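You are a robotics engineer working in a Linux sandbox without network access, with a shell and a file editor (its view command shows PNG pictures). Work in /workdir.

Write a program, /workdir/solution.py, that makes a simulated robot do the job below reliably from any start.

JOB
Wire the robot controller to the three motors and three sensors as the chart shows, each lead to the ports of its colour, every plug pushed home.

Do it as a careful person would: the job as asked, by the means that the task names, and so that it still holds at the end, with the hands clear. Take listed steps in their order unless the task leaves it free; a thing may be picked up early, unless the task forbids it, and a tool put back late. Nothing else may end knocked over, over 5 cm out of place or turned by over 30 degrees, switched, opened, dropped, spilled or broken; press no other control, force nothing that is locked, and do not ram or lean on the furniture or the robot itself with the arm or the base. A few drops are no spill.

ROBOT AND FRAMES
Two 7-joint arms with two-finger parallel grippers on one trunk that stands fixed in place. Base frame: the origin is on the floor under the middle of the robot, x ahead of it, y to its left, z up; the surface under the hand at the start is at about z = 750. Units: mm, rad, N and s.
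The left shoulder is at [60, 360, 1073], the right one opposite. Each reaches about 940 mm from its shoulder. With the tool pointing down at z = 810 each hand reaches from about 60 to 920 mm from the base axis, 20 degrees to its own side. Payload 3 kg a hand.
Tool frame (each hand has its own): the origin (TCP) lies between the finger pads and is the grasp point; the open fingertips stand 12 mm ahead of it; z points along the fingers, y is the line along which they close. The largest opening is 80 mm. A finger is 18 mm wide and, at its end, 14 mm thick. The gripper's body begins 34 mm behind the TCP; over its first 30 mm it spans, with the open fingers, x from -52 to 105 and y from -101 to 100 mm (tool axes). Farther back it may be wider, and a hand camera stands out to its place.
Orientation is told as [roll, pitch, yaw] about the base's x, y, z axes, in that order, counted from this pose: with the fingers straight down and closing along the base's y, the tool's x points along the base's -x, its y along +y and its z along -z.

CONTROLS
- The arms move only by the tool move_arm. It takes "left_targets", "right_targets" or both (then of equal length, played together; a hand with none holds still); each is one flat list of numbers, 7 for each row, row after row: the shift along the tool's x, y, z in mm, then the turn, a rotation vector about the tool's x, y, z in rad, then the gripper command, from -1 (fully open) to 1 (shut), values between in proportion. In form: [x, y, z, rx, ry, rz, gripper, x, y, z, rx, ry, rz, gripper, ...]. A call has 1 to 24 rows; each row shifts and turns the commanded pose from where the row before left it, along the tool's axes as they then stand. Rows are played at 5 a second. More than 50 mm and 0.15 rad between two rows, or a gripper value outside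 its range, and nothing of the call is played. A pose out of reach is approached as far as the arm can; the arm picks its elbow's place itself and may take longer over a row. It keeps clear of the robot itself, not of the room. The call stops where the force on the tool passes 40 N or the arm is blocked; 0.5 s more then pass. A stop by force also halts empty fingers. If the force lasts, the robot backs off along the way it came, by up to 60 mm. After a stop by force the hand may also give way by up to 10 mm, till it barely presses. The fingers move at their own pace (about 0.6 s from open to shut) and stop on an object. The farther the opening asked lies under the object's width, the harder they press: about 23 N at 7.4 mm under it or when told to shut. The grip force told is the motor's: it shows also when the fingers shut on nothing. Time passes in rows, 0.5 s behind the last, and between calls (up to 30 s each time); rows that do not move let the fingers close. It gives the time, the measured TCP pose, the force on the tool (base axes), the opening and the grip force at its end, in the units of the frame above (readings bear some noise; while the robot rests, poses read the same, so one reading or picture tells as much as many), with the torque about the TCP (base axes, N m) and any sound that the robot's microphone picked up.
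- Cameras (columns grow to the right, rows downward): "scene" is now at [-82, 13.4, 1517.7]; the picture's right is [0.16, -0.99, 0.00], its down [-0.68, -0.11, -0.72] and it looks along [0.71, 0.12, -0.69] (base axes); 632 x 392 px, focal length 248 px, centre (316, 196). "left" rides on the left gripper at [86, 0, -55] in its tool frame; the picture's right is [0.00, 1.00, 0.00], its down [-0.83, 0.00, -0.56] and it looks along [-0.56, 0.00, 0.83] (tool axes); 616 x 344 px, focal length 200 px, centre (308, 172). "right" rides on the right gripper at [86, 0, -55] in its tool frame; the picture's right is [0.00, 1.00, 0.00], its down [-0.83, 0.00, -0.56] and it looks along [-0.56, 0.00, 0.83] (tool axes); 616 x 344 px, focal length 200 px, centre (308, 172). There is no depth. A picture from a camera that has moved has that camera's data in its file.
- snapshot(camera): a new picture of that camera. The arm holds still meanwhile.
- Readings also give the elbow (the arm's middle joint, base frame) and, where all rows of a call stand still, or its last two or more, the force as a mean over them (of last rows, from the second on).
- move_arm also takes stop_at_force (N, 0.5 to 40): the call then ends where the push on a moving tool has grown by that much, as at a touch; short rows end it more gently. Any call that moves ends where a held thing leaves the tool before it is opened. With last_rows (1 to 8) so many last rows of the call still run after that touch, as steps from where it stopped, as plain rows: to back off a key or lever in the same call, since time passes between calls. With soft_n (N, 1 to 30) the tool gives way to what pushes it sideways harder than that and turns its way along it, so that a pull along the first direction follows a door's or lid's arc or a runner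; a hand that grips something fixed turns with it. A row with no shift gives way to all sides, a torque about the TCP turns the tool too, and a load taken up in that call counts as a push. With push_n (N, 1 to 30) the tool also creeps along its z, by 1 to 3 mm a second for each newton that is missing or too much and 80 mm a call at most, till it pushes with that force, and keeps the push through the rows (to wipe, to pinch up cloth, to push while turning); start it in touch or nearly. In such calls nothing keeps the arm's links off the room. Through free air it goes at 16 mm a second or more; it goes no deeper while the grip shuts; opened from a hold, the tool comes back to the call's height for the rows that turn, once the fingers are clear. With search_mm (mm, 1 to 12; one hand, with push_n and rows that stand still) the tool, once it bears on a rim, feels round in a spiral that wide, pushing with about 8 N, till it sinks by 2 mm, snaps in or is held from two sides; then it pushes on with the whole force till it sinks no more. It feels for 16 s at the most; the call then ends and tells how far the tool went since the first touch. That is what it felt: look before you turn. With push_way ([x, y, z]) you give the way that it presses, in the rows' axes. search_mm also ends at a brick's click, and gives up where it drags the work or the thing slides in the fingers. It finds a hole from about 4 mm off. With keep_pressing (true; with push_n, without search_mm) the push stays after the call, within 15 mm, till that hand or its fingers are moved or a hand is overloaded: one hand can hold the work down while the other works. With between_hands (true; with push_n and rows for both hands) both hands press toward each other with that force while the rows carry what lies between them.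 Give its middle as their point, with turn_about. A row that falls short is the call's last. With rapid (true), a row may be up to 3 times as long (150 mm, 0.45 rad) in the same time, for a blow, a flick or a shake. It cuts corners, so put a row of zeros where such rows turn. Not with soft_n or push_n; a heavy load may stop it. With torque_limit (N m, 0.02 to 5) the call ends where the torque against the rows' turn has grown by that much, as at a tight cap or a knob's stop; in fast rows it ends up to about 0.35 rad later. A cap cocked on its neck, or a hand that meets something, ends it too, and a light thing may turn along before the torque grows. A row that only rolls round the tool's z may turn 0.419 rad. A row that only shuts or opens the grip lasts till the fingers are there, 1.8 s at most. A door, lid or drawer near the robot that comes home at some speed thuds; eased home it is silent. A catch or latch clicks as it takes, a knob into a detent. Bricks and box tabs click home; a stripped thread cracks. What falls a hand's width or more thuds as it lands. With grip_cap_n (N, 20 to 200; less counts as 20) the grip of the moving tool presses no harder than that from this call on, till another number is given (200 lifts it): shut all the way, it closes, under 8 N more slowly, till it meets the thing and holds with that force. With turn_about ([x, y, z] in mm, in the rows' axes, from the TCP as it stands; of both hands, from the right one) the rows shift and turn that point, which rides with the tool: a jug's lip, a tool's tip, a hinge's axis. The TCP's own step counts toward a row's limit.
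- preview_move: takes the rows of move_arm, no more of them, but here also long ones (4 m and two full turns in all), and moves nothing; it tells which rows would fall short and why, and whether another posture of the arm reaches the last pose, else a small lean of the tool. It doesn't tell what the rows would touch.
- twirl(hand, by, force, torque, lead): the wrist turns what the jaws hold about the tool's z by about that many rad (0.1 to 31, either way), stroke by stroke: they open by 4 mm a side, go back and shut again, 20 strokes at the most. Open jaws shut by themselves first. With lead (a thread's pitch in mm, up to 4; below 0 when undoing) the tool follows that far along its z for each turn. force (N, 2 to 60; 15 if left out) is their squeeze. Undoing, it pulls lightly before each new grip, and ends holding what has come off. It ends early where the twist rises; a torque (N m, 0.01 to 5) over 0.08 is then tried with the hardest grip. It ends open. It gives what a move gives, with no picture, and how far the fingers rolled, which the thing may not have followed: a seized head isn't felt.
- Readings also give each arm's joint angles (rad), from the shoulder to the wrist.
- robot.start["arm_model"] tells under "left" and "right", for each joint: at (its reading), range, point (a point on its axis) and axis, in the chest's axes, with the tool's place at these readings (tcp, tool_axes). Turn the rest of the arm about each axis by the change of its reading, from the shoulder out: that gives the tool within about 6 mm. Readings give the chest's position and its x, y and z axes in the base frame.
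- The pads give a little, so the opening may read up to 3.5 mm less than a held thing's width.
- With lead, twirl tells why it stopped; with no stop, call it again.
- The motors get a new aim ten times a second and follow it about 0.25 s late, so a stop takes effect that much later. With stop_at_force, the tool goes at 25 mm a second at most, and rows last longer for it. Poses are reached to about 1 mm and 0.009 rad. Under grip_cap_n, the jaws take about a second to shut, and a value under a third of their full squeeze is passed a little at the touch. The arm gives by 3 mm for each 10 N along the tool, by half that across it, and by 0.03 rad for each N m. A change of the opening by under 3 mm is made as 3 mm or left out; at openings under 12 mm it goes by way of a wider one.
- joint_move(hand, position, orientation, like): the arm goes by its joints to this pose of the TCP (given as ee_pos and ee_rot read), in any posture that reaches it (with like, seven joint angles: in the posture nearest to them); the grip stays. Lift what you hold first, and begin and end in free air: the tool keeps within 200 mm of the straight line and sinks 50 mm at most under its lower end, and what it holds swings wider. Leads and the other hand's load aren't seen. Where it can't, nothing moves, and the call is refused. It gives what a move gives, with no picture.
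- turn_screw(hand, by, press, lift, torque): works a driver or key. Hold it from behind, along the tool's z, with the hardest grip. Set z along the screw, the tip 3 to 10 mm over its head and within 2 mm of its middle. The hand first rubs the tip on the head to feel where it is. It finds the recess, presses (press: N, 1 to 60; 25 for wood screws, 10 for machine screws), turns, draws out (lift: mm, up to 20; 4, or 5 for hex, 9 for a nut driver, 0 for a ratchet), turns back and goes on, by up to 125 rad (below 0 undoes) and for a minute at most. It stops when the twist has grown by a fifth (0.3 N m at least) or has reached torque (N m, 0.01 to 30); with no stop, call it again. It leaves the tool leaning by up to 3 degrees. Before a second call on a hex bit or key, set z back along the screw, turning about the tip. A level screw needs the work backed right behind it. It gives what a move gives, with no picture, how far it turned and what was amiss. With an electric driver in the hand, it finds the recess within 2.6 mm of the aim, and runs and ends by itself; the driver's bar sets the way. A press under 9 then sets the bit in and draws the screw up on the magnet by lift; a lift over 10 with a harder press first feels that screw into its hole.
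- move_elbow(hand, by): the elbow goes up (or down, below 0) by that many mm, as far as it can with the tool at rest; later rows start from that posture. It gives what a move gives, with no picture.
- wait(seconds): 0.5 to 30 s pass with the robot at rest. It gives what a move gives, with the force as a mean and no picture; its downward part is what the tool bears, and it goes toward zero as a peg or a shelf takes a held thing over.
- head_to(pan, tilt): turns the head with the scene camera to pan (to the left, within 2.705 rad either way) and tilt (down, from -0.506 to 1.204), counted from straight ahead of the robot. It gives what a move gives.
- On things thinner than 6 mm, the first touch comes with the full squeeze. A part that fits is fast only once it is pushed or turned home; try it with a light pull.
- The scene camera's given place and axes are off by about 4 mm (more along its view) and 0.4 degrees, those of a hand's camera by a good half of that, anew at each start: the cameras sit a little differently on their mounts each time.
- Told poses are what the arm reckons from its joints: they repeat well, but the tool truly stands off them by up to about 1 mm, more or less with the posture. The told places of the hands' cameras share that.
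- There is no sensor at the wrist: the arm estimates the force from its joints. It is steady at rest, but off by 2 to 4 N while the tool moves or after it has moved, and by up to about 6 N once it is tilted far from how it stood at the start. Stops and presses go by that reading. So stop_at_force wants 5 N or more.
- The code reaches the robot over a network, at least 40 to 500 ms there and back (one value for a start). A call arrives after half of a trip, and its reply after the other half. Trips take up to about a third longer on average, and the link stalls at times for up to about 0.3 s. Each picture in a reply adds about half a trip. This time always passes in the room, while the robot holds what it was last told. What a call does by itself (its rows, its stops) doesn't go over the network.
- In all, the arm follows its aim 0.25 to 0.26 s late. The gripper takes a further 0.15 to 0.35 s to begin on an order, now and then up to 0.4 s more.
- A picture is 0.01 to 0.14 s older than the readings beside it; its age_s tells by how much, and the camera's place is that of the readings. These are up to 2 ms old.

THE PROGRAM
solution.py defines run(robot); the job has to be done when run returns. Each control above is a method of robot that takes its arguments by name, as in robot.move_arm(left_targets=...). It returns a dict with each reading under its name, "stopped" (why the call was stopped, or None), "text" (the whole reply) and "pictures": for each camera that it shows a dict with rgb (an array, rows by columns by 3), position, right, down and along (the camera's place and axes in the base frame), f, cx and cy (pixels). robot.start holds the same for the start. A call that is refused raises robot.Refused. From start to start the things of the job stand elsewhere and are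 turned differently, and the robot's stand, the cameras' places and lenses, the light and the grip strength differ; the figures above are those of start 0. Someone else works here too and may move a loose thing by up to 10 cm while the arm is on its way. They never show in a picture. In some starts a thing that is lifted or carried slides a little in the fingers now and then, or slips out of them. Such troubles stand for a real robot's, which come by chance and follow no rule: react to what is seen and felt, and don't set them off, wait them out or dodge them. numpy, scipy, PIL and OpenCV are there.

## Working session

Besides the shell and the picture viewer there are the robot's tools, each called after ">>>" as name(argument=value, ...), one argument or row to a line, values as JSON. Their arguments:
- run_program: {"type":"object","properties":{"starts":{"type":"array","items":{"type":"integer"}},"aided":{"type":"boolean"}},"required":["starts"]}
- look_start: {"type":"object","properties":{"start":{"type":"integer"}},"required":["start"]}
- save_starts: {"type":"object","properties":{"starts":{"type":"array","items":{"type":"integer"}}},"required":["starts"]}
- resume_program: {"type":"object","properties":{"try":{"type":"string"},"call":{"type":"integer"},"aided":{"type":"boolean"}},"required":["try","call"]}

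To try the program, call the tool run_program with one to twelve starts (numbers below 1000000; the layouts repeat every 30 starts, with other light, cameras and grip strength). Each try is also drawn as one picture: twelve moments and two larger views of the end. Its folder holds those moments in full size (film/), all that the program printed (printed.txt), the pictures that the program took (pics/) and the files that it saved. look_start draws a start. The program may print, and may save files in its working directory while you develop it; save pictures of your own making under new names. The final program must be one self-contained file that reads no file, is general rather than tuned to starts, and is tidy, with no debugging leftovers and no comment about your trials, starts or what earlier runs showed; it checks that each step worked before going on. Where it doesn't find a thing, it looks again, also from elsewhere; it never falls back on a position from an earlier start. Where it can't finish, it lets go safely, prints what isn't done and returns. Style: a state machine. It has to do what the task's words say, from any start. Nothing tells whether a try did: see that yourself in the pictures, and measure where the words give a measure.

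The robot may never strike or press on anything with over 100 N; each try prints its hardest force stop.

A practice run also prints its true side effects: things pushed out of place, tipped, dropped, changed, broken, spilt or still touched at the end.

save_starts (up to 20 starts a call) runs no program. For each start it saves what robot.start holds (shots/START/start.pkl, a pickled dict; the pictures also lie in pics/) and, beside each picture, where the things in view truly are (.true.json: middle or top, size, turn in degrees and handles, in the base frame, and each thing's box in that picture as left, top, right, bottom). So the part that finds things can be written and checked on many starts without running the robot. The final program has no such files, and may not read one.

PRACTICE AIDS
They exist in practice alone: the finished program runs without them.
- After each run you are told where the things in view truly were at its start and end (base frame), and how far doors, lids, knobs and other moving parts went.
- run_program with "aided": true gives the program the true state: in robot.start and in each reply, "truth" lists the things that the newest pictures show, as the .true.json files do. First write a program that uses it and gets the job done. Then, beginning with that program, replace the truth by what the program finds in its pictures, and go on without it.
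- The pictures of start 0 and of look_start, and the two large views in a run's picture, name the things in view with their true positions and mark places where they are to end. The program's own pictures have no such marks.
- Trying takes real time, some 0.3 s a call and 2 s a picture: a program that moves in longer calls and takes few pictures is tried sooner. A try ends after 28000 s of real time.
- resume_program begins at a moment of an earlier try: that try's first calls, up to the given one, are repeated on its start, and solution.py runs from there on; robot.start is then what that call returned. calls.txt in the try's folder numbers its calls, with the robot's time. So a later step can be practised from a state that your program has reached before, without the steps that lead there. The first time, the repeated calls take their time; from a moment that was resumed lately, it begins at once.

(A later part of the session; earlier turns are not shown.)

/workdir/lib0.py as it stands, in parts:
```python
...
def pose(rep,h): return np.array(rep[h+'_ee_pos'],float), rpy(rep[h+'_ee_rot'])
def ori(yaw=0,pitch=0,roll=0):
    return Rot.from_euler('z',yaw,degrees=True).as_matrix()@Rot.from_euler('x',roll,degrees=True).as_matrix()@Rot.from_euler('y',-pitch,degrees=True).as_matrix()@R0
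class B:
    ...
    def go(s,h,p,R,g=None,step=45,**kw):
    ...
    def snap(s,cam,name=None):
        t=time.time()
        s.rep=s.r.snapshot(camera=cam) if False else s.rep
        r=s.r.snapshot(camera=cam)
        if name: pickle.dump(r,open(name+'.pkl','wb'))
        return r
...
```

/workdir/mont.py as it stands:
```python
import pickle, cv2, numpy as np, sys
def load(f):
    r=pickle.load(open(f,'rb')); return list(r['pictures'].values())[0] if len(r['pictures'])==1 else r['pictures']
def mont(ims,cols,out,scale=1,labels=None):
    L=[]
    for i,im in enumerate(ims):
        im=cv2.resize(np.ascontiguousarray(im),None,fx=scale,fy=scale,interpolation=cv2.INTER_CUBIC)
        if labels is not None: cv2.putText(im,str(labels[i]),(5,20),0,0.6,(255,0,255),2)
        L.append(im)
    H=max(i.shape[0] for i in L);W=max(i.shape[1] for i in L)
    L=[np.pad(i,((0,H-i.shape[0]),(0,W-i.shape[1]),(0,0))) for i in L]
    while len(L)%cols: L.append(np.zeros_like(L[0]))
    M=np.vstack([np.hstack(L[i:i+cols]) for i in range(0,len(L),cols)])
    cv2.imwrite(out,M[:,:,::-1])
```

>>> run_program(
  starts=[0],
  aided=true,
)

```text
start 0: the program ran to its end; ended at 61 s after 52 calls; force stops 0; side effects: none; picture: runs/005_start0/film.png
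truly, at the start (base frame, mm): red motor lead middle [607.0, 486.0, 753.0]; red motor plug middle [732.0, 463.0, 757.0], turned -111.0 degrees; red motor plug middle [717.0, 422.0, 757.0], turned -111.0 degrees; yellow motor lead middle [563.0, 355.0, 753.0]; yellow motor plug middle [685.0, 322.0, 757.0], turned -115.0 degrees; yellow motor plug middle [667.0, 282.0, 757.0], turned -115.0 degrees; blue motor lead middle [557.0, 213.0, 753.0]; blue motor plug middle [680.0, 180.0, 757.0], turned -115.0 degrees; blue motor plug middle [661.0, 140.0, 757.0], turned -115.0 degrees; red sensor lead middle [618.0, 26.0, 753.0]; red sensor plug middle [731.0, 85.0, 757.0], turned -73.0 degrees; red sensor plug middle [744.0, 43.0, 757.0], turned -73.0 degrees; yellow sensor lead middle [577.0, -117.0, 756.0]; yellow sensor plug middle [688.0, -56.0, 758.0], turned -66.0 degrees; yellow sensor plug middle [701.0, -93.0, 758.0], turned -70.0 degrees; blue sensor lead middle [579.0, -112.0, 754.0]
truly, at the end (base frame, mm): red motor lead middle [607.0, 486.0, 753.0]; red motor plug middle [732.0, 463.0, 757.0], turned -111.0 degrees; red motor plug middle [717.0, 422.0, 757.0], turned -111.0 degrees; yellow motor lead middle [563.0, 355.0, 753.0]; yellow motor plug middle [685.0, 322.0, 757.0], turned -115.0 degrees; yellow motor plug middle [667.0, 282.0, 757.0], turned -115.0 degrees; blue motor lead middle [557.0, 213.0, 753.0]; blue motor plug middle [680.0, 180.0, 757.0], turned -115.0 degrees; blue motor plug middle [661.0, 140.0, 757.0], turned -115.0 degrees; red sensor lead middle [648.0, 62.0, 763.0]; red sensor plug middle [776.0, 88.0, 795.0], turned -89.0 degrees; red sensor plug middle [768.0, 39.0, 757.0], turned -83.0 degrees; yellow sensor lead middle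 [577.0, -117.0, 756.0]; yellow sensor plug middle [688.0, -56.0, 758.0], turned -66.0 degrees; yellow sensor plug middle [701.0, -93.0, 758.0], turned -70.0 degrees; blue sensor lead middle [579.0, -112.0, 754.0]
n the tool changed by as much as was asked; the commanded pose now lies on the row's line, as far along as the tool got"]
    6 [731.0, 85.0, 757.0] -73.0 90
    6 [744.0, 43.0, 757.0] -73.0 90
rel [0, 0, 1.5] {} [729.6, 84.3, 765.8] [0.0, -0.269, 0.293] [-0.1, -0.5, 1.3] 28.1 0.1 None 33.5 []
rel [0, 0, 0] {} [729.5, 84.2, 765.6] [0.0, -0.269, 0.293] [-0.5, -1.0, 0.8] 14.1 23.0 None 35.8 []
    7 [731.0, 84.0, 757.0] -73.0 90
    7 [744.0, 43.0, 757.0] -73.0 90
dz 8.100000000000023
go right [728.1  84.1 800. ] err [-0.33 -0.02  0.  ] [ 0.0007  0.0042 -0.0032] F [-0.1, 0.1, -0.2] w 14.1 None t 38.4 [] 0.7
    8 [729.0, 84.0, 792.0] -73.0 89
    8 [744.0, 43.0, 757.0] -73.0 90
go right [752.5  88.4 804.1] err [-0.5 -0.3  1.7] [-0.0029 -0.0032  0.0022] F [0.9, -0.1, -1.3] w 14.1 None t 41.3 [] 0.8
    9 [754.0, 88.0, 797.0] -89.0 90
    9 [756.0, 42.0, 757.0] -77.0 90
go right [764.5  88.4 804.1] err [ 0.5  0.  -0.6] [ 0.0019 -0.0002  0.0055] F [-0.7, -0.1, 0.5] w 14.1 None t 44.1 [] 0.8
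    10 [767.0, 88.0, 795.0] -90.0 90
    10 [764.0, 40.0, 757.0] -82.0 90
rel [2, 0, 0] {'stop_at_force': 30} [767.0, 88.3, 802.9] [0.002, -0.26, 0.003] [-1.0, -0.6, 0.9] 14.1 23.0 None 46.6 []
rel [2, 0, 0] {'stop_at_force': 30} [768.6, 88.6, 803.6] [0.003, -0.26, 0.005] [-0.6, 0.9, -0.3] 14.1 23.0 None 47.6 []
rel [2, 0, 0] {'stop_at_force': 30} [770.1, 88.6, 803.6] [0.002, -0.26, 0.003] [-4.0, -0.5, -0.9] 14.1 23.0 None 48.5 []
rel [2, 0, 0] {'stop_at_force': 30} [772.2, 88.4, 803.6] [0.003, -0.26, 0.005] [-5.4, 2.1, -1.5] 14.1 23.3 None 49.4 []
rel [2, 0, 0] {'stop_at_force': 30} [773.2, 88.6, 803.5] [0.001, -0.258, 0.003] [-10.2, -0.3, -0.3] 14.1 23.0 None 50.4 []
rel [2, 0, 0] {'stop_at_force': 30} [774.4, 88.8, 803.5] [0.001, -0.257, 0.002] [-13.6, -1.6, 1.5] 14.1 23.2 None 51.3 []
rel [2, 0, 0] {'stop_at_force': 30} [774.6, 88.8, 803.4] [0.003, -0.262, 0.002] [-11.1, 0.9, 0.1] 14.1 22.8 None 52.3 []
rel [2, 0, 0] {'stop_at_force': 30} [774.6, 88.7, 803.4] [0.002, -0.262, 0.002] [-10.8, 1.2, 0.1] 14.1 23.2 None 53.2 []
    11 [776.0, 89.0, 795.0] -90.0 90
    11 [767.0, 39.0, 757.0] -83.0 90
rel [-2, 0, 0] {} [774.5, 88.5, 803.3] [0.005, -0.265, 0.006] [-1.1, 6.7, -2.7] 14.1 22.9 None 56.0 []
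rel [0, 0, 0] {} [774.4, 88.6, 803.3] [0.005, -0.267, 0.005] [-1.4, 0.2, -2.0] 19.9 0.0 None 58.1 []
rel [-20, 0, 40] {} [754.9, 87.0, 843.6] [0.005, -0.265, -0.003] [-0.3, -0.4, 1.5] 19.9 0.0 None 59.4 []
    12 [776.0, 88.0, 795.0] -89.0 91
    12 [768.0, 39.0, 757.0] -83.0 90
```

```bash
cd /workdir; head -16 runs/005_start0/printed.txt | tail -8; python3 - <<'E'
from mont import *
L=lambda k: load(f'runs/005_start0/e{k}.pkl')['rgb'][::-1,::-1]
def br(im,g=0.7): return (255*(im/255.)**g).astype(np.uint8)
mont([br(L(k)[0:170,190:430]) for k in [0,1,2,3,5,7,9,10,11,12]],3,'v/a.png',2.5,[0,1,2,3,5,7,9,10,11,12])
E
```

```text
    2 [731.0, 85.0, 757.0] -73.0 90
    2 [744.0, 43.0, 757.0] -73.0 90
go left [600 200 950] err [ 0.  -0.3 -0.4] [ 0.0035  0.0035 -0.0016] F [1.5, -0.7, -0.8] w 0.0 None t 16.7 [] 0.5
    3 [731.0, 85.0, 757.0] -73.0 90
    3 [744.0, 43.0, 757.0] -73.0 90
go left [ 550  450 1000] err [-0.4  0.7  0.2] [-0.002 -0.002 -0.003] F [1.2, -0.2, 1.7] w 79.4 None t 20.4 [] 0.5
go right [600 -30 930] err [ 0.2  0.7 -0.8] [-0.002  0.    -0.003] F [-0.7, 0.0, 0.0] w 80.0 None t 23.8 [] 0.8
go right [728.1  84.1 810. ] err [-1.23  0.68  1.3 ] [0.0004 0.0052 0.0078] F [-1.0, -0.3, 1.1] w 28.1 None t 25.5 [] 0.6
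```

View /workdir/v/a.png

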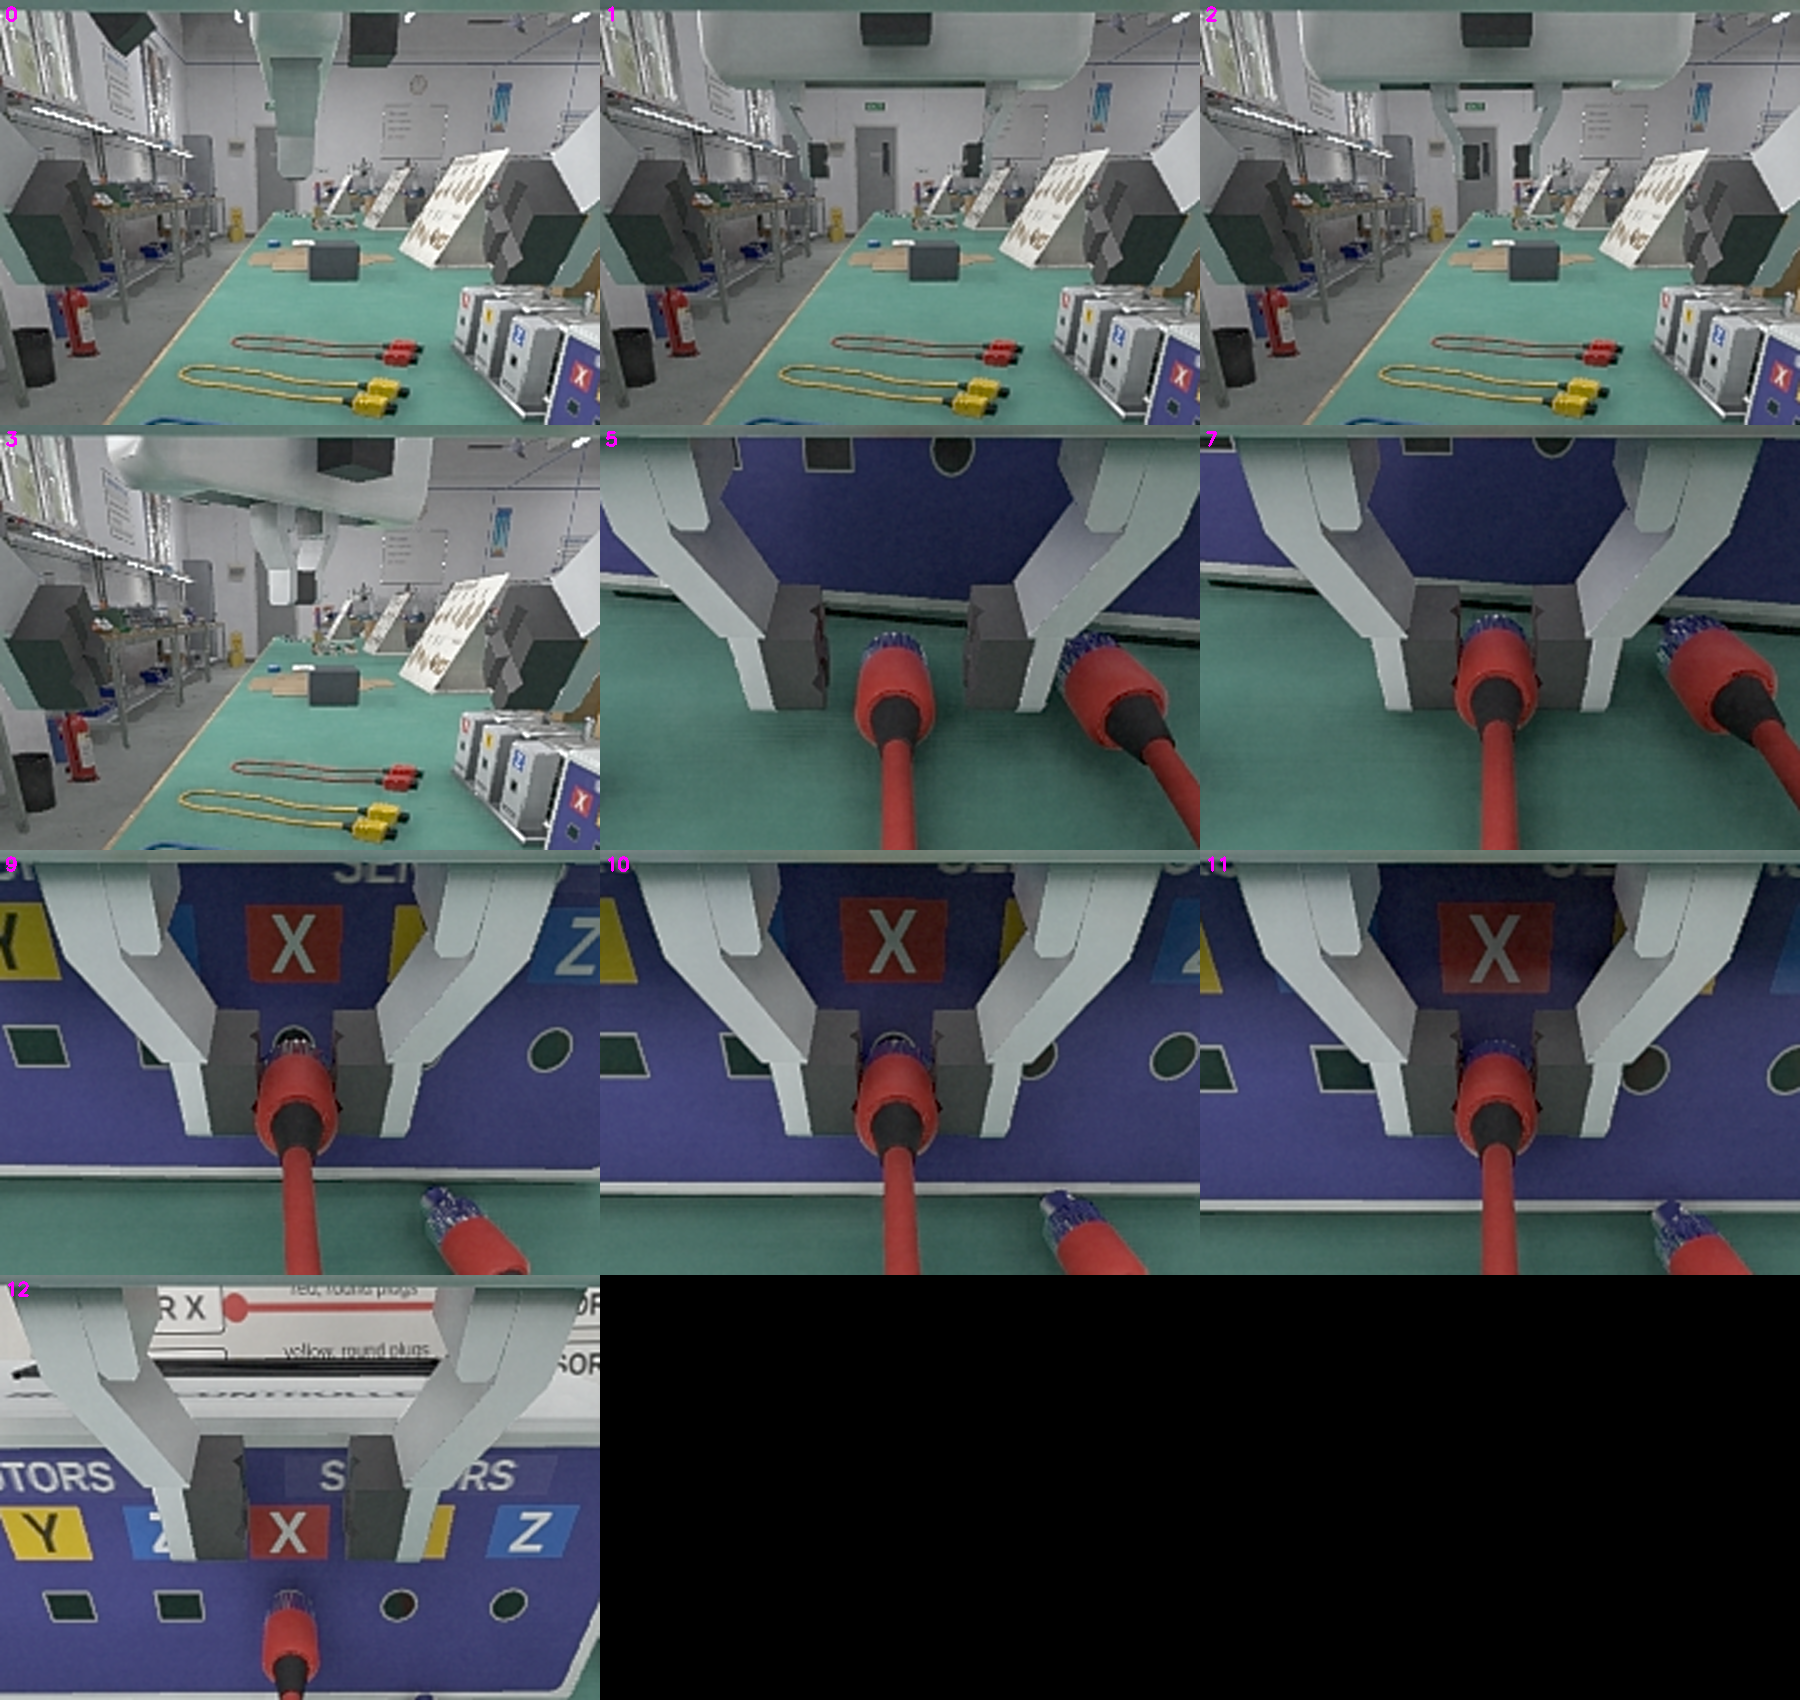

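```bash
cd /workdir; sed -n 30,52p runs/005_start0/calls.txt | tr '\n' ';'; grep -n "rel \[0, 0, -10" runs/005_start0/printed.txt
cat >> lib0.py <<'E'
    def rel(b,h,d,g,n=1,**kw):
        p,R=pose(b.rep,h)
        if 'push_way' in kw: kw['push_way']=[float(v) for v in R.T@np.array(kw['push_way'],float)]
        b.rep=b.r.move_arm(**{h+'_targets':([float(v) for v in R.T@np.array(d,float)/n]+[0,0,0,g])*n},**kw)
        b.g[h]=g; kw.pop('push_way',0)
        b.show(h,f'rel {d} {kw}')
    def show(b,h,tag):
        r=b.rep
        print(tag,r[h+'_ee_pos'],r[h+'_ee_rot'],'F',r[h+'_contact_force'],r[h+'_width'],r[h+'_finger_force'],r['time'],[l for l in r['text'].split('\n') if not l.startswith(('left','right','chest','head','time'))])
    def tr(b,h,name,save=None):
        r=b.snap(h,save)
        print('   truth',[(t['centre'],t['yaw']+90,t['tilt']) for t in (r['truth']['things'] if isinstance(r['truth'],dict) else r['truth']) if t['name'].startswith(name+' plug')])
G=lambda w: 1-w/40
E
cat > /tmp/body.py <<'E'
def run(robot):
    b=B(robot); h='right'
    b.show(h,'start')
    for n in (10,15,20,25,30):
        b.rel(h,[0,0,0],1,6,push_n=n,push_way=[1,0,0]); b.tr(h,'red sensor',f'p{n}')
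    b.rel(h,[-1,0,0],1,2)
    b.rel(h,[0,0,0],G(20),3)
    b.rel(h,[-20,0,40],G(20),2); b.tr(h,'red sensor')
E
cat lib0.py /tmp/body.py > solution.py
```

```text
30 39.6 s wait;31 39.9 s snapshot;32 41.3 s move_arm;33 42.5 s wait;34 42.8 s snapshot;35 44.1 s move_arm;36 45.3 s wait;37 45.6 s snapshot;38 46.6 s move_arm;39 47.6 s move_arm;40 48.5 s move_arm;41 49.4 s move_arm;42 50.4 s move_arm;43 51.3 s move_arm;44 52.3 s move_arm;45 53.2 s move_arm;46 54.5 s wait;47 54.7 s snapshot;48 56.0 s move_arm;49 58.1 s move_arm;50 59.4 s move_arm;51 60.6 s wait;52 60.9 s snapshot;22:rel [0, 0, -10] {'stop_at_force': 6} [728.5, 83.8, 764.9] [0.0, -0.269, 0.293] [-0.3, -0.1, 0.9] 28.3 0.4 stopped in row 2 (right hand): the force on the tool changed by as much as was asked; the commanded pose now lies on the row's line, as far along as the tool got 30.9 ["stopped in row 2 (right hand): the force on the tool changed by as much as was asked; the commanded pose now lies on the row's line, as far along as the tool got"]
```

>>> resume_program(
  try="runs/005_start0",
  call=39,
  aided=true,
)

```text
start 0: the program ran to its end; ended at 61 s after 14 calls; force stops 0; side effects: none; picture: runs/006_start0/film.png
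truly, at the start (base frame, mm): red motor lead middle [607.0, 486.0, 753.0]; red motor plug middle [732.0, 463.0, 757.0], turned -111.0 degrees; red motor plug middle [717.0, 422.0, 757.0], turned -111.0 degrees; yellow motor lead middle [563.0, 355.0, 753.0]; yellow motor plug middle [685.0, 322.0, 757.0], turned -115.0 degrees; yellow motor plug middle [667.0, 282.0, 757.0], turned -115.0 degrees; blue motor lead middle [557.0, 213.0, 753.0]; blue motor plug middle [680.0, 180.0, 757.0], turned -115.0 degrees; blue motor plug middle [661.0, 140.0, 757.0], turned -115.0 degrees; red sensor lead middle [618.0, 26.0, 753.0]; red sensor plug middle [731.0, 85.0, 757.0], turned -73.0 degrees; red sensor plug middle [744.0, 43.0, 757.0], turned -73.0 degrees; yellow sensor lead middle [577.0, -117.0, 756.0]; yellow sensor plug middle [688.0, -56.0, 758.0], turned -66.0 degrees; yellow sensor plug middle [701.0, -93.0, 758.0], turned -70.0 degrees; blue sensor lead middle [579.0, -112.0, 754.0]
truly, at the end (base frame, mm): red motor lead middle [607.0, 486.0, 753.0]; red motor plug middle [732.0, 463.0, 757.0], turned -111.0 degrees; red motor plug middle [717.0, 422.0, 757.0], turned -111.0 degrees; yellow motor lead middle [563.0, 355.0, 753.0]; yellow motor plug middle [685.0, 322.0, 757.0], turned -115.0 degrees; yellow motor plug middle [667.0, 282.0, 757.0], turned -115.0 degrees; blue motor lead middle [557.0, 213.0, 753.0]; blue motor plug middle [680.0, 180.0, 757.0], turned -115.0 degrees; blue motor plug middle [661.0, 140.0, 757.0], turned -115.0 degrees; red sensor lead middle [649.0, 63.0, 763.0]; red sensor plug middle [778.0, 88.0, 795.0], turned -89.0 degrees; red sensor plug middle [768.0, 38.0, 757.0], turned -83.0 degrees; yellow sensor lead middle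 [577.0, -117.0, 756.0]; yellow sensor plug middle [688.0, -56.0, 758.0], turned -66.0 degrees; yellow sensor plug middle [701.0, -93.0, 758.0], turned -70.0 degrees; blue sensor lead middle [579.0, -112.0, 754.0]
start [768.5, 88.6, 803.6] [0.004, -0.26, 0.005] F [-0.6, 0.9, -0.3] 14.1 22.8 47.6 []
rel [0, 0, 0] {'push_n': 10} [773.8, 88.8, 803.6] [0.002, -0.258, 0.002] F [-10.9, -1.4, 0.2] 14.1 22.7 49.6 []
   truth [([776.0, 89.0, 795.0], 0.0, 89), ([767.0, 39.0, 757.0], 7.0, 90)]
rel [0, 0, 0] {'push_n': 15} [774.6, 88.6, 803.8] [0.002, -0.256, 0.002] F [-12.1, -2.4, 1.3] 14.1 23.1 51.5 []
   truth [([776.0, 89.0, 795.0], 0.0, 89), ([768.0, 39.0, 757.0], 7.0, 90)]
rel [0, 0, 0] {'push_n': 20} [775.6, 88.7, 803.5] [0.002, -0.262, 0.002] F [-9.7, -0.4, 0.1] 14.1 23.0 52.8 []
   truth [([778.0, 89.0, 795.0], 0.0, 90), ([768.0, 38.0, 757.0], 7.0, 90)]
rel [0, 0, 0] {'push_n': 25} [775.7, 88.6, 803.5] [0.004, -0.262, 0.004] F [-7.2, 1.0, 0.0] 14.1 22.6 54.1 []
   truth [([778.0, 89.0, 795.0], 0.0, 90), ([768.0, 38.0, 757.0], 7.0, 90)]
rel [0, 0, 0] {'push_n': 30} [775.8, 88.5, 803.5] [0.005, -0.264, 0.007] F [-4.6, 4.3, -2.1] 14.1 23.1 55.4 []
   truth [([778.0, 88.0, 795.0], 1.0, 90), ([768.0, 38.0, 757.0], 7.0, 90)]
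rel [-1, 0, 0] {} [775.8, 88.5, 803.5] [0.003, -0.262, 0.007] F [-5.9, 4.3, -2.3] 14.1 23.1 56.9 []
rel [0, 0, 0] {} [775.8, 88.5, 803.6] [0.003, -0.262, 0.007] F [-1.7, -0.7, -1.9] 19.9 0.1 59.1 []
rel [-20, 0, 40] {} [758.1, 87.0, 843.6] [0.002, -0.26, -0.002] F [-0.3, -1.6, 0.5] 19.9 0.0 60.5 []
   truth [([778.0, 88.0, 795.0], 1.0, 90), ([768.0, 38.0, 757.0], 7.0, 90)]
```

```bash
cd /workdir; cat > /tmp/body.py <<'E'
def run(robot):
    b=B(robot); h='right'
    b.show(h,'start')
    b.rel(h,[20,0,0],1,10,stop_at_force=28); print(b.rep['text']); b.tr(h,'red sensor','a')
    b.rep=robot.wait(seconds=0.5); b.show(h,'wait')
    b.rel(h,[10,0,0],1,5,stop_at_force=28);  b.tr(h,'red sensor','a')
    b.rel(h,[0,0,0],1,10,push_n=28,push_way=[1,0,0],keep_pressing=True); print(b.rep['text']);b.tr(h,'red sensor')
    b.rep=robot.wait(seconds=0.5); b.show(h,'wait')
    b.rel(h,[-4,0,0],1,2);b.tr(h,'red sensor')
    b.rel(h,[-4,0,0],1,2);b.tr(h,'red sensor')
    b.rel(h,[-20,0,0],1,10,stop_at_force=30);b.tr(h,'red sensor')
    b.rel(h,[0,0,0],G(20),3)
    b.rel(h,[-20,0,40],G(20),2); b.tr(h,'red sensor')
E
cat lib0.py /tmp/body.py > solution.py
```

```text
(no output)
```

>>> resume_program(
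  try="runs/005_start0",
  call=39,
  aided=true,
)

```text
start 0: the program ran to its end; ended at 65 s after 17 calls; force stops 0; side effects: none; picture: runs/007_start0/film.png
truly, at the start (base frame, mm): red motor lead middle [607.0, 486.0, 753.0]; red motor plug middle [732.0, 463.0, 757.0], turned -111.0 degrees; red motor plug middle [717.0, 422.0, 757.0], turned -111.0 degrees; yellow motor lead middle [563.0, 355.0, 753.0]; yellow motor plug middle [685.0, 322.0, 757.0], turned -115.0 degrees; yellow motor plug middle [667.0, 282.0, 757.0], turned -115.0 degrees; blue motor lead middle [557.0, 213.0, 753.0]; blue motor plug middle [680.0, 180.0, 757.0], turned -115.0 degrees; blue motor plug middle [661.0, 140.0, 757.0], turned -115.0 degrees; red sensor lead middle [618.0, 26.0, 753.0]; red sensor plug middle [731.0, 85.0, 757.0], turned -73.0 degrees; red sensor plug middle [744.0, 43.0, 757.0], turned -73.0 degrees; yellow sensor lead middle [577.0, -117.0, 756.0]; yellow sensor plug middle [688.0, -56.0, 758.0], turned -66.0 degrees; yellow sensor plug middle [701.0, -93.0, 758.0], turned -70.0 degrees; blue sensor lead middle [579.0, -112.0, 754.0]
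truly, at the end (base frame, mm): red motor lead middle [607.0, 486.0, 753.0]; red motor plug middle [732.0, 463.0, 757.0], turned -111.0 degrees; red motor plug middle [717.0, 422.0, 757.0], turned -111.0 degrees; yellow motor lead middle [563.0, 355.0, 753.0]; yellow motor plug middle [685.0, 322.0, 757.0], turned -115.0 degrees; yellow motor plug middle [667.0, 282.0, 757.0], turned -115.0 degrees; blue motor lead middle [557.0, 213.0, 753.0]; blue motor plug middle [680.0, 180.0, 757.0], turned -115.0 degrees; blue motor plug middle [661.0, 140.0, 757.0], turned -115.0 degrees; red sensor lead middle [639.0, 69.0, 753.0]; red sensor plug middle [763.0, 86.0, 757.0], turned -95.0 degrees; red sensor plug middle [766.0, 39.0, 757.0], turned -94.0 degrees; yellow sensor lead middle [577.0, -117.0, 756.0]; yellow sensor plug middle [688.0, -56.0, 758.0], turned -66.0 degrees; yellow sensor plug middle [701.0, -93.0, 758.0], turned -70.0 degrees; blue sensor lead middle [579.0, -112.0, 754.0]
0, 0.0], [-0.0003, 0.0, 1.0]]
head pan, tilt: [0.161, 0.766]
   truth [([776.0, 89.0, 795.0], 0.0, 89), ([768.0, 38.0, 757.0], 6.0, 90)]
wait [774.4, 88.6, 803.7] [0.002, -0.255, 0.004] F [-12.0, -1.7, -0.1] 14.1 22.7 51.1 []
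rel [10, 0, 0] {'stop_at_force': 28} [776.1, 88.5, 803.5] [0.005, -0.26, 0.003] F [-8.1, 1.0, -1.4] 14.1 22.8 52.6 []
   truth [([778.0, 88.0, 795.0], 0.0, 90), ([768.0, 38.0, 757.0], 6.0, 90)]
rel [0, 0, 0] {'push_n': 28, 'keep_pressing': True} [776.4, 88.4, 803.5] [0.007, -0.26, 0.007] F [-8.1, 3.2, -1.4] 14.1 22.7 53.9 []
time: 53.9
left_ee_pos: [549.7, 450.2, 1000.0]
left_ee_rot: [0.0, -0.002, -0.005]
left_contact_force: [0.4, -1.0, 0.5]
left_ft_torque: [0.1, 0.06, -0.04]
left_width: 79.4
left_finger_force: 0.1
left_joint angles: [-0.185, -0.058, 0.003, 2.334, 0.0, 0.864, -0.187]
left_elbow: [123.0, 372.0, 1392.9]
right_ee_pos: [776.4, 88.4, 803.5]
right_ee_rot: [0.007, -0.26, 0.007]
right_contact_force: [-8.1, 3.2, -1.4]
right_still pressing with: 28
right_ft_torque: [0.04, 0.2, 0.41]
right_width: 14.1
right_finger_force: 22.7
right_joint angles: [0.616, 1.417, -0.106, 0.508, -0.044, 0.997, 0.623]
right_elbow: [330.0, -180.1, 1040.0]
right hand out of reach, approached as far as the arm can: row 1 (row 1: the arm is stretched; short by 0.0 mm and 0.0 rad)
right joints allow a turn about the tool's z of: [0.524, 0.0]
chest position: [0.1, 0.1, 1073.0]
chest axes: [[1.0, 0.0, 0.0002], [0.0, 1.0, -0.0001], [-0.0002, 0.0001, 1.0]]
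head pan, tilt: [0.161, 0.766]
   truth [([778.0, 88.0, 795.0], 1.0, 90), ([768.0, 38.0, 757.0], 6.0, 90)]
wait [776.4, 88.4, 803.5] [0.007, -0.26, 0.007] F [-8.1, 3.4, -1.6] 14.1 22.8 55.4 []
rel [-4, 0, 0] {} [776.1, 88.1, 803.6] [0.013, -0.264, 0.005] F [3.9, 8.7, -3.2] 14.1 23.1 56.6 []
   truth [([778.0, 88.0, 795.0], 1.0, 90), ([769.0, 38.0, 757.0], 6.0, 90)]
rel [-4, 0, 0] {} [772.0, 88.2, 803.5] [0.009, -0.263, 0.003] F [2.2, 7.4, -2.6] 14.1 23.1 58.1 []
   truth [([774.0, 88.0, 795.0], 1.0, 90), ([769.0, 39.0, 757.0], 5.0, 90)]
rel [-20, 0, 0] {'stop_at_force': 30} [752.5, 86.3, 803.8] [0.004, -0.264, -0.002] F [-0.4, -0.6, -0.5] 14.1 22.8 61.2 []
   truth [([754.0, 86.0, 796.0], 1.0, 90), ([766.0, 39.0, 757.0], -4.0, 90)]
rel [0, 0, 0] {} [752.7, 86.3, 804.0] [0.004, -0.264, -0.002] F [-0.4, -0.4, -0.2] 20.1 0.0 63.3 []
rel [-20, 0, 40] {} [732.1, 85.6, 843.3] [0.004, -0.264, -0.002] F [-0.9, 0.3, -1.7] 20.1 0.0 64.4 []
   truth [([763.0, 86.0, 757.0], -5.0, 90), ([766.0, 39.0, 757.0], -4.0, 90)]
```

```bash
cd /workdir; python3 - <<'E'
s=open('lib0.py').read()
s=s.replace("[l for l in r['text'].split('\\n') if not l.startswith(('left','right','chest','head','time'))]","[l for l in r['text'].split('\\n') if not l.startswith(('left_e','left_c','left_f','left_w','left_j','left joints','right_e','right_c','right_f','right_w','right_j','right joints','chest','head pan','time'))]")
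open('lib0.py','w').write(s)
E
cat > /tmp/body.py <<'E'
def run(robot):
    b=B(robot); h='left'; PT=18
    b.go('right',[550,-350,1000],ori(0,0))
    for name,c,yaw,port,w in [('red sensor',(731,85),17,(88.4,795.4),15),('blue motor',(680,180),-25,(122.4,795.4),18)]:
        a=np.array([np.cos(np.radians(yaw)),np.sin(np.radians(yaw)),0])
        c=np.array([*c,0])-a*1
        b.go(h,c+[0,0,860],ori(yaw,PT),g=G(w+12))
        b.go(h,c+[0,0,775],ori(yaw,PT))
        b.go(h,c+[0,0,766],ori(yaw,PT)); b.tr(h,name,name[:3]+'0')
        b.rel(h,[0,0,0],1,1); b.tr(h,name,name[:3]+'1')
        p,R=pose(b.rep,h); dz=p[2]-757.5
        b.go(h,c+[0,0,805],ori(yaw,PT))
        b.go(h,[752,port[0],port[1]+dz],ori(0,PT)); b.tr(h,name,name[:3]+'2')
        b.go(h,[764,port[0],port[1]+dz],ori(0,PT)); b.tr(h,name,name[:3]+'3')
        for i in range(11):
            b.rel(h,[2,0,0],1,2)
            if b.rep[h+'_contact_force'][0]<-28: break
        b.tr(h,name,name[:3]+'4')
        for i in range(6):
            b.rel(h,[-2,0,0],1,2)
            if b.rep[h+'_contact_force'][0]>3: break
        b.tr(h,name)
        b.rel(h,[0,0,0],G(w+4),1)
        b.rel(h,[-10,0,40],G(w+4),2); b.tr(h,name,name[:3]+'5')
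E
cat lib0.py /tmp/body.py > solution.py
```

```text
(no output)
```

>>> run_program(
  starts=[0],
  aided=true,
)

```text
start 0: the program ran to its end; ended at 67 s after 64 calls; force stops 0; side effects: none; picture: runs/008_start0/film.png
truly, at the start (base frame, mm): red motor lead middle [607.0, 486.0, 753.0]; red motor plug middle [732.0, 463.0, 757.0], turned -111.0 degrees; red motor plug middle [717.0, 422.0, 757.0], turned -111.0 degrees; yellow motor lead middle [563.0, 355.0, 753.0]; yellow motor plug middle [685.0, 322.0, 757.0], turned -115.0 degrees; yellow motor plug middle [667.0, 282.0, 757.0], turned -115.0 degrees; blue motor lead middle [557.0, 213.0, 753.0]; blue motor plug middle [680.0, 180.0, 757.0], turned -115.0 degrees; blue motor plug middle [661.0, 140.0, 757.0], turned -115.0 degrees; red sensor lead middle [618.0, 26.0, 753.0]; red sensor plug middle [731.0, 85.0, 757.0], turned -73.0 degrees; red sensor plug middle [744.0, 43.0, 757.0], turned -73.0 degrees; yellow sensor lead middle [577.0, -117.0, 756.0]; yellow sensor plug middle [688.0, -56.0, 758.0], turned -66.0 degrees; yellow sensor plug middle [701.0, -93.0, 758.0], turned -70.0 degrees; blue sensor lead middle [579.0, -112.0, 754.0]
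truly, at the end (base frame, mm): red motor lead middle [607.0, 486.0, 753.0]; red motor plug middle [732.0, 463.0, 757.0], turned -111.0 degrees; red motor plug middle [717.0, 422.0, 757.0], turned -111.0 degrees; yellow motor lead middle [563.0, 355.0, 753.0]; yellow motor plug middle [685.0, 322.0, 757.0], turned -115.0 degrees; yellow motor plug middle [667.0, 282.0, 757.0], turned -115.0 degrees; blue motor lead middle [646.0, 150.0, 763.0]; blue motor plug middle [780.0, 122.0, 795.0], turned -90.0 degrees; blue motor plug middle [715.0, 56.0, 757.0], turned -127.0 degrees; red sensor lead middle [651.0, 65.0, 763.0]; red sensor plug middle [780.0, 89.0, 795.0], turned -90.0 degrees; red sensor plug middle [769.0, 38.0, 757.0], turned -84.0 degrees; yellow sensor lead middle [577.0, -117.0, 756.0]; yellow sensor plug middle [688.0, -56.0, 758.0], turned -66.0 degrees; yellow sensor plug middle [701.0, -93.0, 758.0], turned -70.0 degrees; blue sensor lead middle [579.0, -112.0, 754.0]
2.  122.4 804.5] err [-0.6 -0.1  0.2] [0.0019 0.0022 0.0006] F [1.5, -0.8, 1.4] w 17.5 None t 42.6 [] 1.2
   truth [([752.0, 121.0, 795.0], 0.0, 90), ([715.0, 56.0, 757.0], -37.0, 90)]
go left [764.  122.4 804.5] err [-0.3  0.1 -1. ] [-0.0067  0.0002 -0.0022] F [2.5, -1.2, 0.7] w 17.5 None t 44.0 [] 0.6
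   truth [([765.0, 122.0, 795.0], 0.0, 90), ([715.0, 56.0, 757.0], -37.0, 90)]
rel [2, 0, 0] {} [765.6, 122.4, 804.4] [-0.003, -0.318, 0.0] F [2.0, -1.0, 0.6] 17.5 22.8 45.4 []
rel [2, 0, 0] {} [768.2, 121.8, 804.2] [-0.003, -0.318, 0.0] F [1.4, -0.6, 0.1] 17.5 22.7 46.6 []
rel [2, 0, 0] {} [770.0, 121.9, 804.3] [-0.003, -0.318, 0.0] F [0.8, 0.1, 0.8] 17.5 22.8 47.7 []
rel [2, 0, 0] {} [770.7, 122.9, 804.4] [-0.003, -0.316, 0.0] F [-2.2, 1.2, 0.8] 17.5 23.1 48.8 []
rel [2, 0, 0] {} [771.0, 123.1, 804.4] [-0.002, -0.314, 0.002] F [-8.0, 2.8, 2.5] 17.5 23.0 50.0 []
rel [2, 0, 0] {} [774.0, 123.4, 804.1] [-0.002, -0.314, 0.004] F [-7.2, 1.9, 3.8] 17.5 23.1 51.3 []
rel [2, 0, 0] {} [774.7, 123.3, 804.5] [0.0, -0.312, 0.004] F [-10.2, 4.0, 5.7] 17.5 22.8 52.4 []
rel [2, 0, 0] {} [775.6, 123.3, 804.2] [0.0, -0.311, 0.004] F [-14.2, 4.3, 5.3] 17.5 23.4 53.5 []
rel [2, 0, 0] {} [779.5, 123.1, 804.4] [-0.002, -0.314, 0.004] F [-11.1, 4.6, 3.9] 17.5 22.7 54.7 ['heard: snap']
rel [2, 0, 0] {} [779.6, 123.1, 804.4] [0.0, -0.311, 0.003] F [-18.5, 5.4, 5.6] 17.5 23.5 55.8 []
rel [2, 0, 0] {} [779.6, 123.1, 804.4] [0.0, -0.309, 0.002] F [-24.5, 5.9, 6.9] 17.5 22.9 57.0 []
   truth [([780.0, 122.0, 795.0], 0.0, 90), ([715.0, 56.0, 757.0], -37.0, 90)]
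rel [-2, 0, 0] {} [779.6, 123.1, 804.3] [0.0, -0.311, 0.002] F [-18.4, 5.5, 5.6] 17.5 23.0 58.4 []
rel [-2, 0, 0] {} [779.6, 123.1, 804.3] [-0.002, -0.314, 0.002] F [-11.1, 3.2, 3.5] 17.5 23.0 59.6 []
rel [-2, 0, 0] {} [779.6, 123.1, 804.3] [-0.002, -0.316, 0.002] F [-5.0, 2.5, 2.4] 17.5 22.8 60.7 []
rel [-2, 0, 0] {} [779.5, 123.1, 804.2] [-0.003, -0.317, 0.002] F [1.8, 2.2, 1.0] 17.5 22.9 61.8 []
rel [-2, 0, 0] {} [779.4, 123.1, 804.2] [-0.004, -0.321, 0.002] F [8.1, 1.4, -0.1] 17.5 23.1 63.0 []
   truth [([780.0, 122.0, 795.0], 0.0, 90), ([715.0, 56.0, 757.0], -37.0, 90)]
rel [0, 0, 0] {} [779.5, 123.1, 804.2] [-0.004, -0.321, 0.002] F [0.1, 0.1, 1.9] 22.4 0.0 65.1 ['left_mean force: [0.08, 0.27, 1.78]', 'right_mean force: [-0.99, 2.09, 0.21]']
rel [-10, 0, 40] {} [766.1, 122.7, 843.9] [-0.006, -0.318, 0.002] F [2.6, -1.4, -1.6] 22.4 0.1 66.3 []
   truth [([780.0, 122.0, 795.0], 0.0, 90), ([715.0, 56.0, 757.0], -37.0, 90)]
```

```bash
cd /workdir; cat runs/008_start0/printed.txt | cut -c1-260
```

```text
go right [ 550 -350 1000] err [-0.5  0.5  0.1] [ 0.002 -0.002  0.   ] F [-1.0, 0.2, -0.8] w 80.0 None t 1.8 [] 0.4
go left [730.   84.7 860. ] err [-0.74  0.39 -0.4 ] [ 0.0024 -0.0012 -0.0031] F [2.1, -0.4, 1.6] w 27.0 None t 4.5 [] 0.6
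go left [730.   84.7 775. ] err [ 0.46 -0.61  1.1 ] [-0.0009  0.003   0.0073] F [2.1, -1.3, 2.1] w 27.0 None t 5.7 [] 0.3
go left [730.   84.7 766. ] err [ 0.06  0.29 -0.6 ] [ 0.0008 -0.0059 -0.002 ] F [2.1, -0.4, 1.0] w 27.0 None t 6.6 [] 0.4
   truth [([731.0, 85.0, 757.0], 17.0, 90), ([744.0, 43.0, 757.0], 17.0, 90)]
rel [0, 0, 0] {} [729.9, 85.1, 765.2] [-0.001, -0.32, 0.295] F [2.5, -0.3, 0.8] 14.1 22.9 8.3 ['left_mean force: [2.35, -0.3, 0.82]', 'right_mean force: [-1.66, -0.15, 1.1]']
   truth [([731.0, 84.0, 757.0], 17.0, 90), ([744.0, 43.0, 757.0], 17.0, 90)]
go left [730.   84.7 805. ] err [-0.14 -0.61  0.3 ] [-0.0012  0.004  -0.0017] F [1.7, -2.1, 1.6] w 14.1 None t 9.7 [] 0.6
go left [752.   88.4 803.1] err [ 0.   0.2 -0.1] [ 0.     -0.0038  0.007 ] F [1.0, 0.8, 1.9] w 14.1 None t 11.1 [] 0.9
   truth [([753.0, 88.0, 795.0], 1.0, 90), ([757.0, 42.0, 757.0], 13.0, 90)]
go left [764.   88.4 803.1] err [-0.2 -0.1  0.1] [-0.0009  0.0042 -0.0023] F [-0.1, -2.0, 2.0] w 14.1 None t 12.3 [] 0.7
   truth [([765.0, 87.0, 795.0], 0.0, 89), ([763.0, 40.0, 757.0], 9.0, 90)]
rel [2, 0, 0] {} [766.4, 88.5, 803.1] [-0.001, -0.309, -0.002] F [-0.1, -1.8, 1.6] 14.1 23.2 13.9 []
rel [2, 0, 0] {} [768.2, 88.7, 803.1] [-0.001, -0.309, -0.002] F [1.9, -1.9, 0.1] 14.1 23.2 15.0 []
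rel [2, 0, 0] {} [770.2, 89.3, 803.1] [0.0, -0.309, 0.0] F [-0.1, 0.5, 1.2] 14.1 23.3 16.1 []
rel [2, 0, 0] {} [771.3, 89.2, 802.8] [0.0, -0.307, 0.0] F [-2.2, 1.0, 2.8] 14.1 23.5 17.2 []
rel [2, 0, 0] {} [772.8, 89.4, 802.9] [0.0, -0.307, 0.0] F [-2.5, 0.0, 3.1] 14.1 22.6 18.4 []
rel [2, 0, 0] {} [774.1, 89.3, 802.8] [0.002, -0.305, 0.002] F [-6.8, 1.7, 4.0] 14.1 23.4 19.5 []
rel [2, 0, 0] {} [775.3, 89.2, 803.0] [0.003, -0.304, 0.002] F [-12.0, 3.6, 4.7] 14.1 23.8 20.6 []
rel [2, 0, 0] {} [778.7, 89.2, 803.0] [0.002, -0.306, 0.0] F [-7.3, 3.0, 3.5] 14.1 22.7 21.8 ['heard: snap']
rel [2, 0, 0] {} [779.2, 89.3, 803.2] [0.003, -0.306, 0.0] F [-13.2, 4.0, 4.0] 14.1 23.2 22.9 []
rel [2, 0, 0] {} [779.3, 89.3, 803.1] [0.004, -0.302, -0.002] F [-19.6, 4.8, 5.3] 14.1 23.4 24.1 []
rel [2, 0, 0] {} [779.6, 89.3, 802.9] [0.005, -0.297, -0.002] F [-23.8, 5.2, 4.8] 14.1 23.1 25.2 []
   truth [([781.0, 89.0, 795.0], 0.0, 90), ([769.0, 38.0, 757.0], 5.0, 90)]
rel [-2, 0, 0] {} [779.6, 89.4, 802.8] [0.003, -0.298, -0.002] F [-18.3, 4.4, 4.0] 14.1 23.9 26.7 []
rel [-2, 0, 0] {} [779.6, 89.4, 802.8] [0.003, -0.3, -0.002] F [-11.9, 3.6, 2.6] 14.1 23.0 27.8 []
rel [-2, 0, 0] {} [779.5, 89.4, 802.7] [0.002, -0.306, -0.002] F [-0.1, 0.2, -0.5] 14.1 23.3 28.9 []
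rel [-2, 0, 0] {} [779.4, 89.5, 802.7] [0.0, -0.307, 0.0] F [4.6, 0.1, -1.3] 14.1 22.8 30.1 []
   truth [([780.0, 89.0, 795.0], 0.0, 91), ([769.0, 38.0, 757.0], 5.0, 90)]
rel [0, 0, 0] {} [779.0, 88.3, 803.0] [0.0, -0.307, -0.009] F [1.7, 0.4, 0.7] 19.0 0.0 32.0 ['left_mean force: [2.42, 0.24, 0.11]', 'right_mean force: [-2.2, 0.27, 0.51]']
rel [-10, 0, 40] {} [768.3, 88.6, 843.0] [0.0, -0.309, -0.009] F [2.7, -0.4, 0.3] 19.0 0.1 33.3 []
   truth [([780.0, 89.0, 795.0], 0.0, 90), ([769.0, 38.0, 757.0], 5.0, 90)]
go left [679.1 180.4 860. ] err [ 1.01 -0.72  0.  ] [ 0.0018 -0.0007 -0.    ] F [2.3, -0.3, -0.9] w 30.0 None t 35.7 [] 0.4
go left [679.1 180.4 775. ] err [ 0.01 -0.02 -0.4 ] [0.0026 0.0012 0.0009] F [2.8, 0.7, 0.5] w 30.0 None t 37.0 [] 0.3
go left [679.1 180.4 766. ] err [-0.49  0.68  0.5 ] [-0.0055 -0.0006 -0.0002] F [2.7, -0.1, 0.5] w 30.0 None t 37.9 [] 0.2
   truth [([680.0, 180.0, 757.0], -25.0, 90), ([661.0, 140.0, 757.0], -25.0, 90)]
rel [0, 0, 0] {} [678.9, 179.9, 766.6] [-0.005, -0.317, -0.435] F [3.0, 0.2, 0.9] 17.5 23.0 39.6 ['left_mean force: [2.92, 0.05, 0.78]', 'right_mean force: [0.1, 0.4, -0.85]']
   truth [([680.0, 179.0, 758.0], -25.0, 90), ([661.0, 140.0, 757.0], -25.0, 90)]
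go left [679.1 180.4 805. ] err [0.01 0.78 0.2 ] [ 0.0018 -0.0007  0.002 ] F [2.4, 0.3, 2.3] w 17.5 None t 41.1 [] 0.7
go left [752.  122.4 804.5] err [-0.6 -0.1  0.2] [0.0019 0.0022 0.0006] F [1.5, -0.8, 1.4] w 17.5 None t 42.6 [] 1.2
   truth [([752.0, 121.0, 795.0], 0.0, 90), ([715.0, 56.0, 757.0], -37.0, 90)]
go left [764.  122.4 804.5] err [-0.3  0.1 -1. ] [-0.0067  0.0002 -0.0022] F [2.5, -1.2, 0.7] w 17.5 None t 44.0 [] 0.6
   truth [([765.0, 122.0, 795.0], 0.0, 90), ([715.0, 56.0, 757.0], -37.0, 90)]
rel [2, 0, 0] {} [765.6, 122.4, 804.4] [-0.003, -0.318, 0.0] F [2.0, -1.0, 0.6] 17.5 22.8 45.4 []
rel [2, 0, 0] {} [768.2, 121.8, 804.2] [-0.003, -0.318, 0.0] F [1.4, -0.6, 0.1] 17.5 22.7 46.6 []
rel [2, 0, 0] {} [770.0, 121.9, 804.3] [-0.003, -0.318, 0.0] F [0.8, 0.1, 0.8] 17.5 22.8 47.7 []
rel [2, 0, 0] {} [770.7, 122.9, 804.4] [-0.003, -0.316, 0.0] F [-2.2, 1.2, 0.8] 17.5 23.1 48.8 []
rel [2, 0, 0] {} [771.0, 123.1, 804.4] [-0.002, -0.314, 0.002] F [-8.0, 2.8, 2.5] 17.5 23.0 50.0 []
rel [2, 0, 0] {} [774.0, 123.4, 804.1] [-0.002, -0.314, 0.004] F [-7.2, 1.9, 3.8] 17.5 23.1 51.3 []
rel [2, 0, 0] {} [774.7, 123.3, 804.5] [0.0, -0.312, 0.004] F [-10.2, 4.0, 5.7] 17.5 22.8 52.4 []
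rel [2, 0, 0] {} [775.6, 123.3, 804.2] [0.0, -0.311, 0.004] F [-14.2, 4.3, 5.3] 17.5 23.4 53.5 []
rel [2, 0, 0] {} [779.5, 123.1, 804.4] [-0.002, -0.314, 0.004] F [-11.1, 4.6, 3.9] 17.5 22.7 54.7 ['heard: snap']
rel [2, 0, 0] {} [779.6, 123.1, 804.4] [0.0, -0.311, 0.003] F [-18.5, 5.4, 5.6] 17.5 23.5 55.8 []
rel [2, 0, 0] {} [779.6, 123.1, 804.4] [0.0, -0.309, 0.002] F [-24.5, 5.9, 6.9] 17.5 22.9 57.0 []
   truth [([780.0, 122.0, 795.0], 0.0, 90), ([715.0, 56.0, 757.0], -37.0, 90)]
rel [-2, 0, 0] {} [779.6, 123.1, 804.3] [0.0, -0.311, 0.002] F [-18.4, 5.5, 5.6] 17.5 23.0 58.4 []
rel [-2, 0, 0] {} [779.6, 123.1, 804.3] [-0.002, -0.314, 0.002] F [-11.1, 3.2, 3.5] 17.5 23.0 59.6 []
rel [-2, 0, 0] {} [779.6, 123.1, 804.3] [-0.002, -0.316, 0.002] F [-5.0, 2.5, 2.4] 17.5 22.8 60.7 []
rel [-2, 0, 0] {} [779.5, 123.1, 804.2] [-0.003, -0.317, 0.002] F [1.8, 2.2, 1.0] 17.5 22.9 61.8 []
rel [-2, 0, 0] {} [779.4, 123.1, 804.2] [-0.004, -0.321, 0.002] F [8.1, 1.4, -0.1] 17.5 23.1 63.0 []
   truth [([780.0, 122.0, 795.0], 0.0, 90), ([715.0, 56.0, 757.0], -37.0, 90)]
rel [0, 0, 0] {} [779.5, 123.1, 804.2] [-0.004, -0.321, 0.002] F [0.1, 0.1, 1.9] 22.4 0.0 65.1 ['left_mean force: [0.08, 0.27, 1.78]', 'right_mean force: [-0.99, 2.09, 0.21]']
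rel [-10, 0, 40] {} [766.1, 122.7, 843.9] [-0.006, -0.318, 0.002] F [2.6, -1.4, -1.6] 22.4 0.1 66.3 []
   truth [([780.0, 122.0, 795.0], 0.0, 90), ([715.0, 56.0, 757.0], -37.0, 90)]
```

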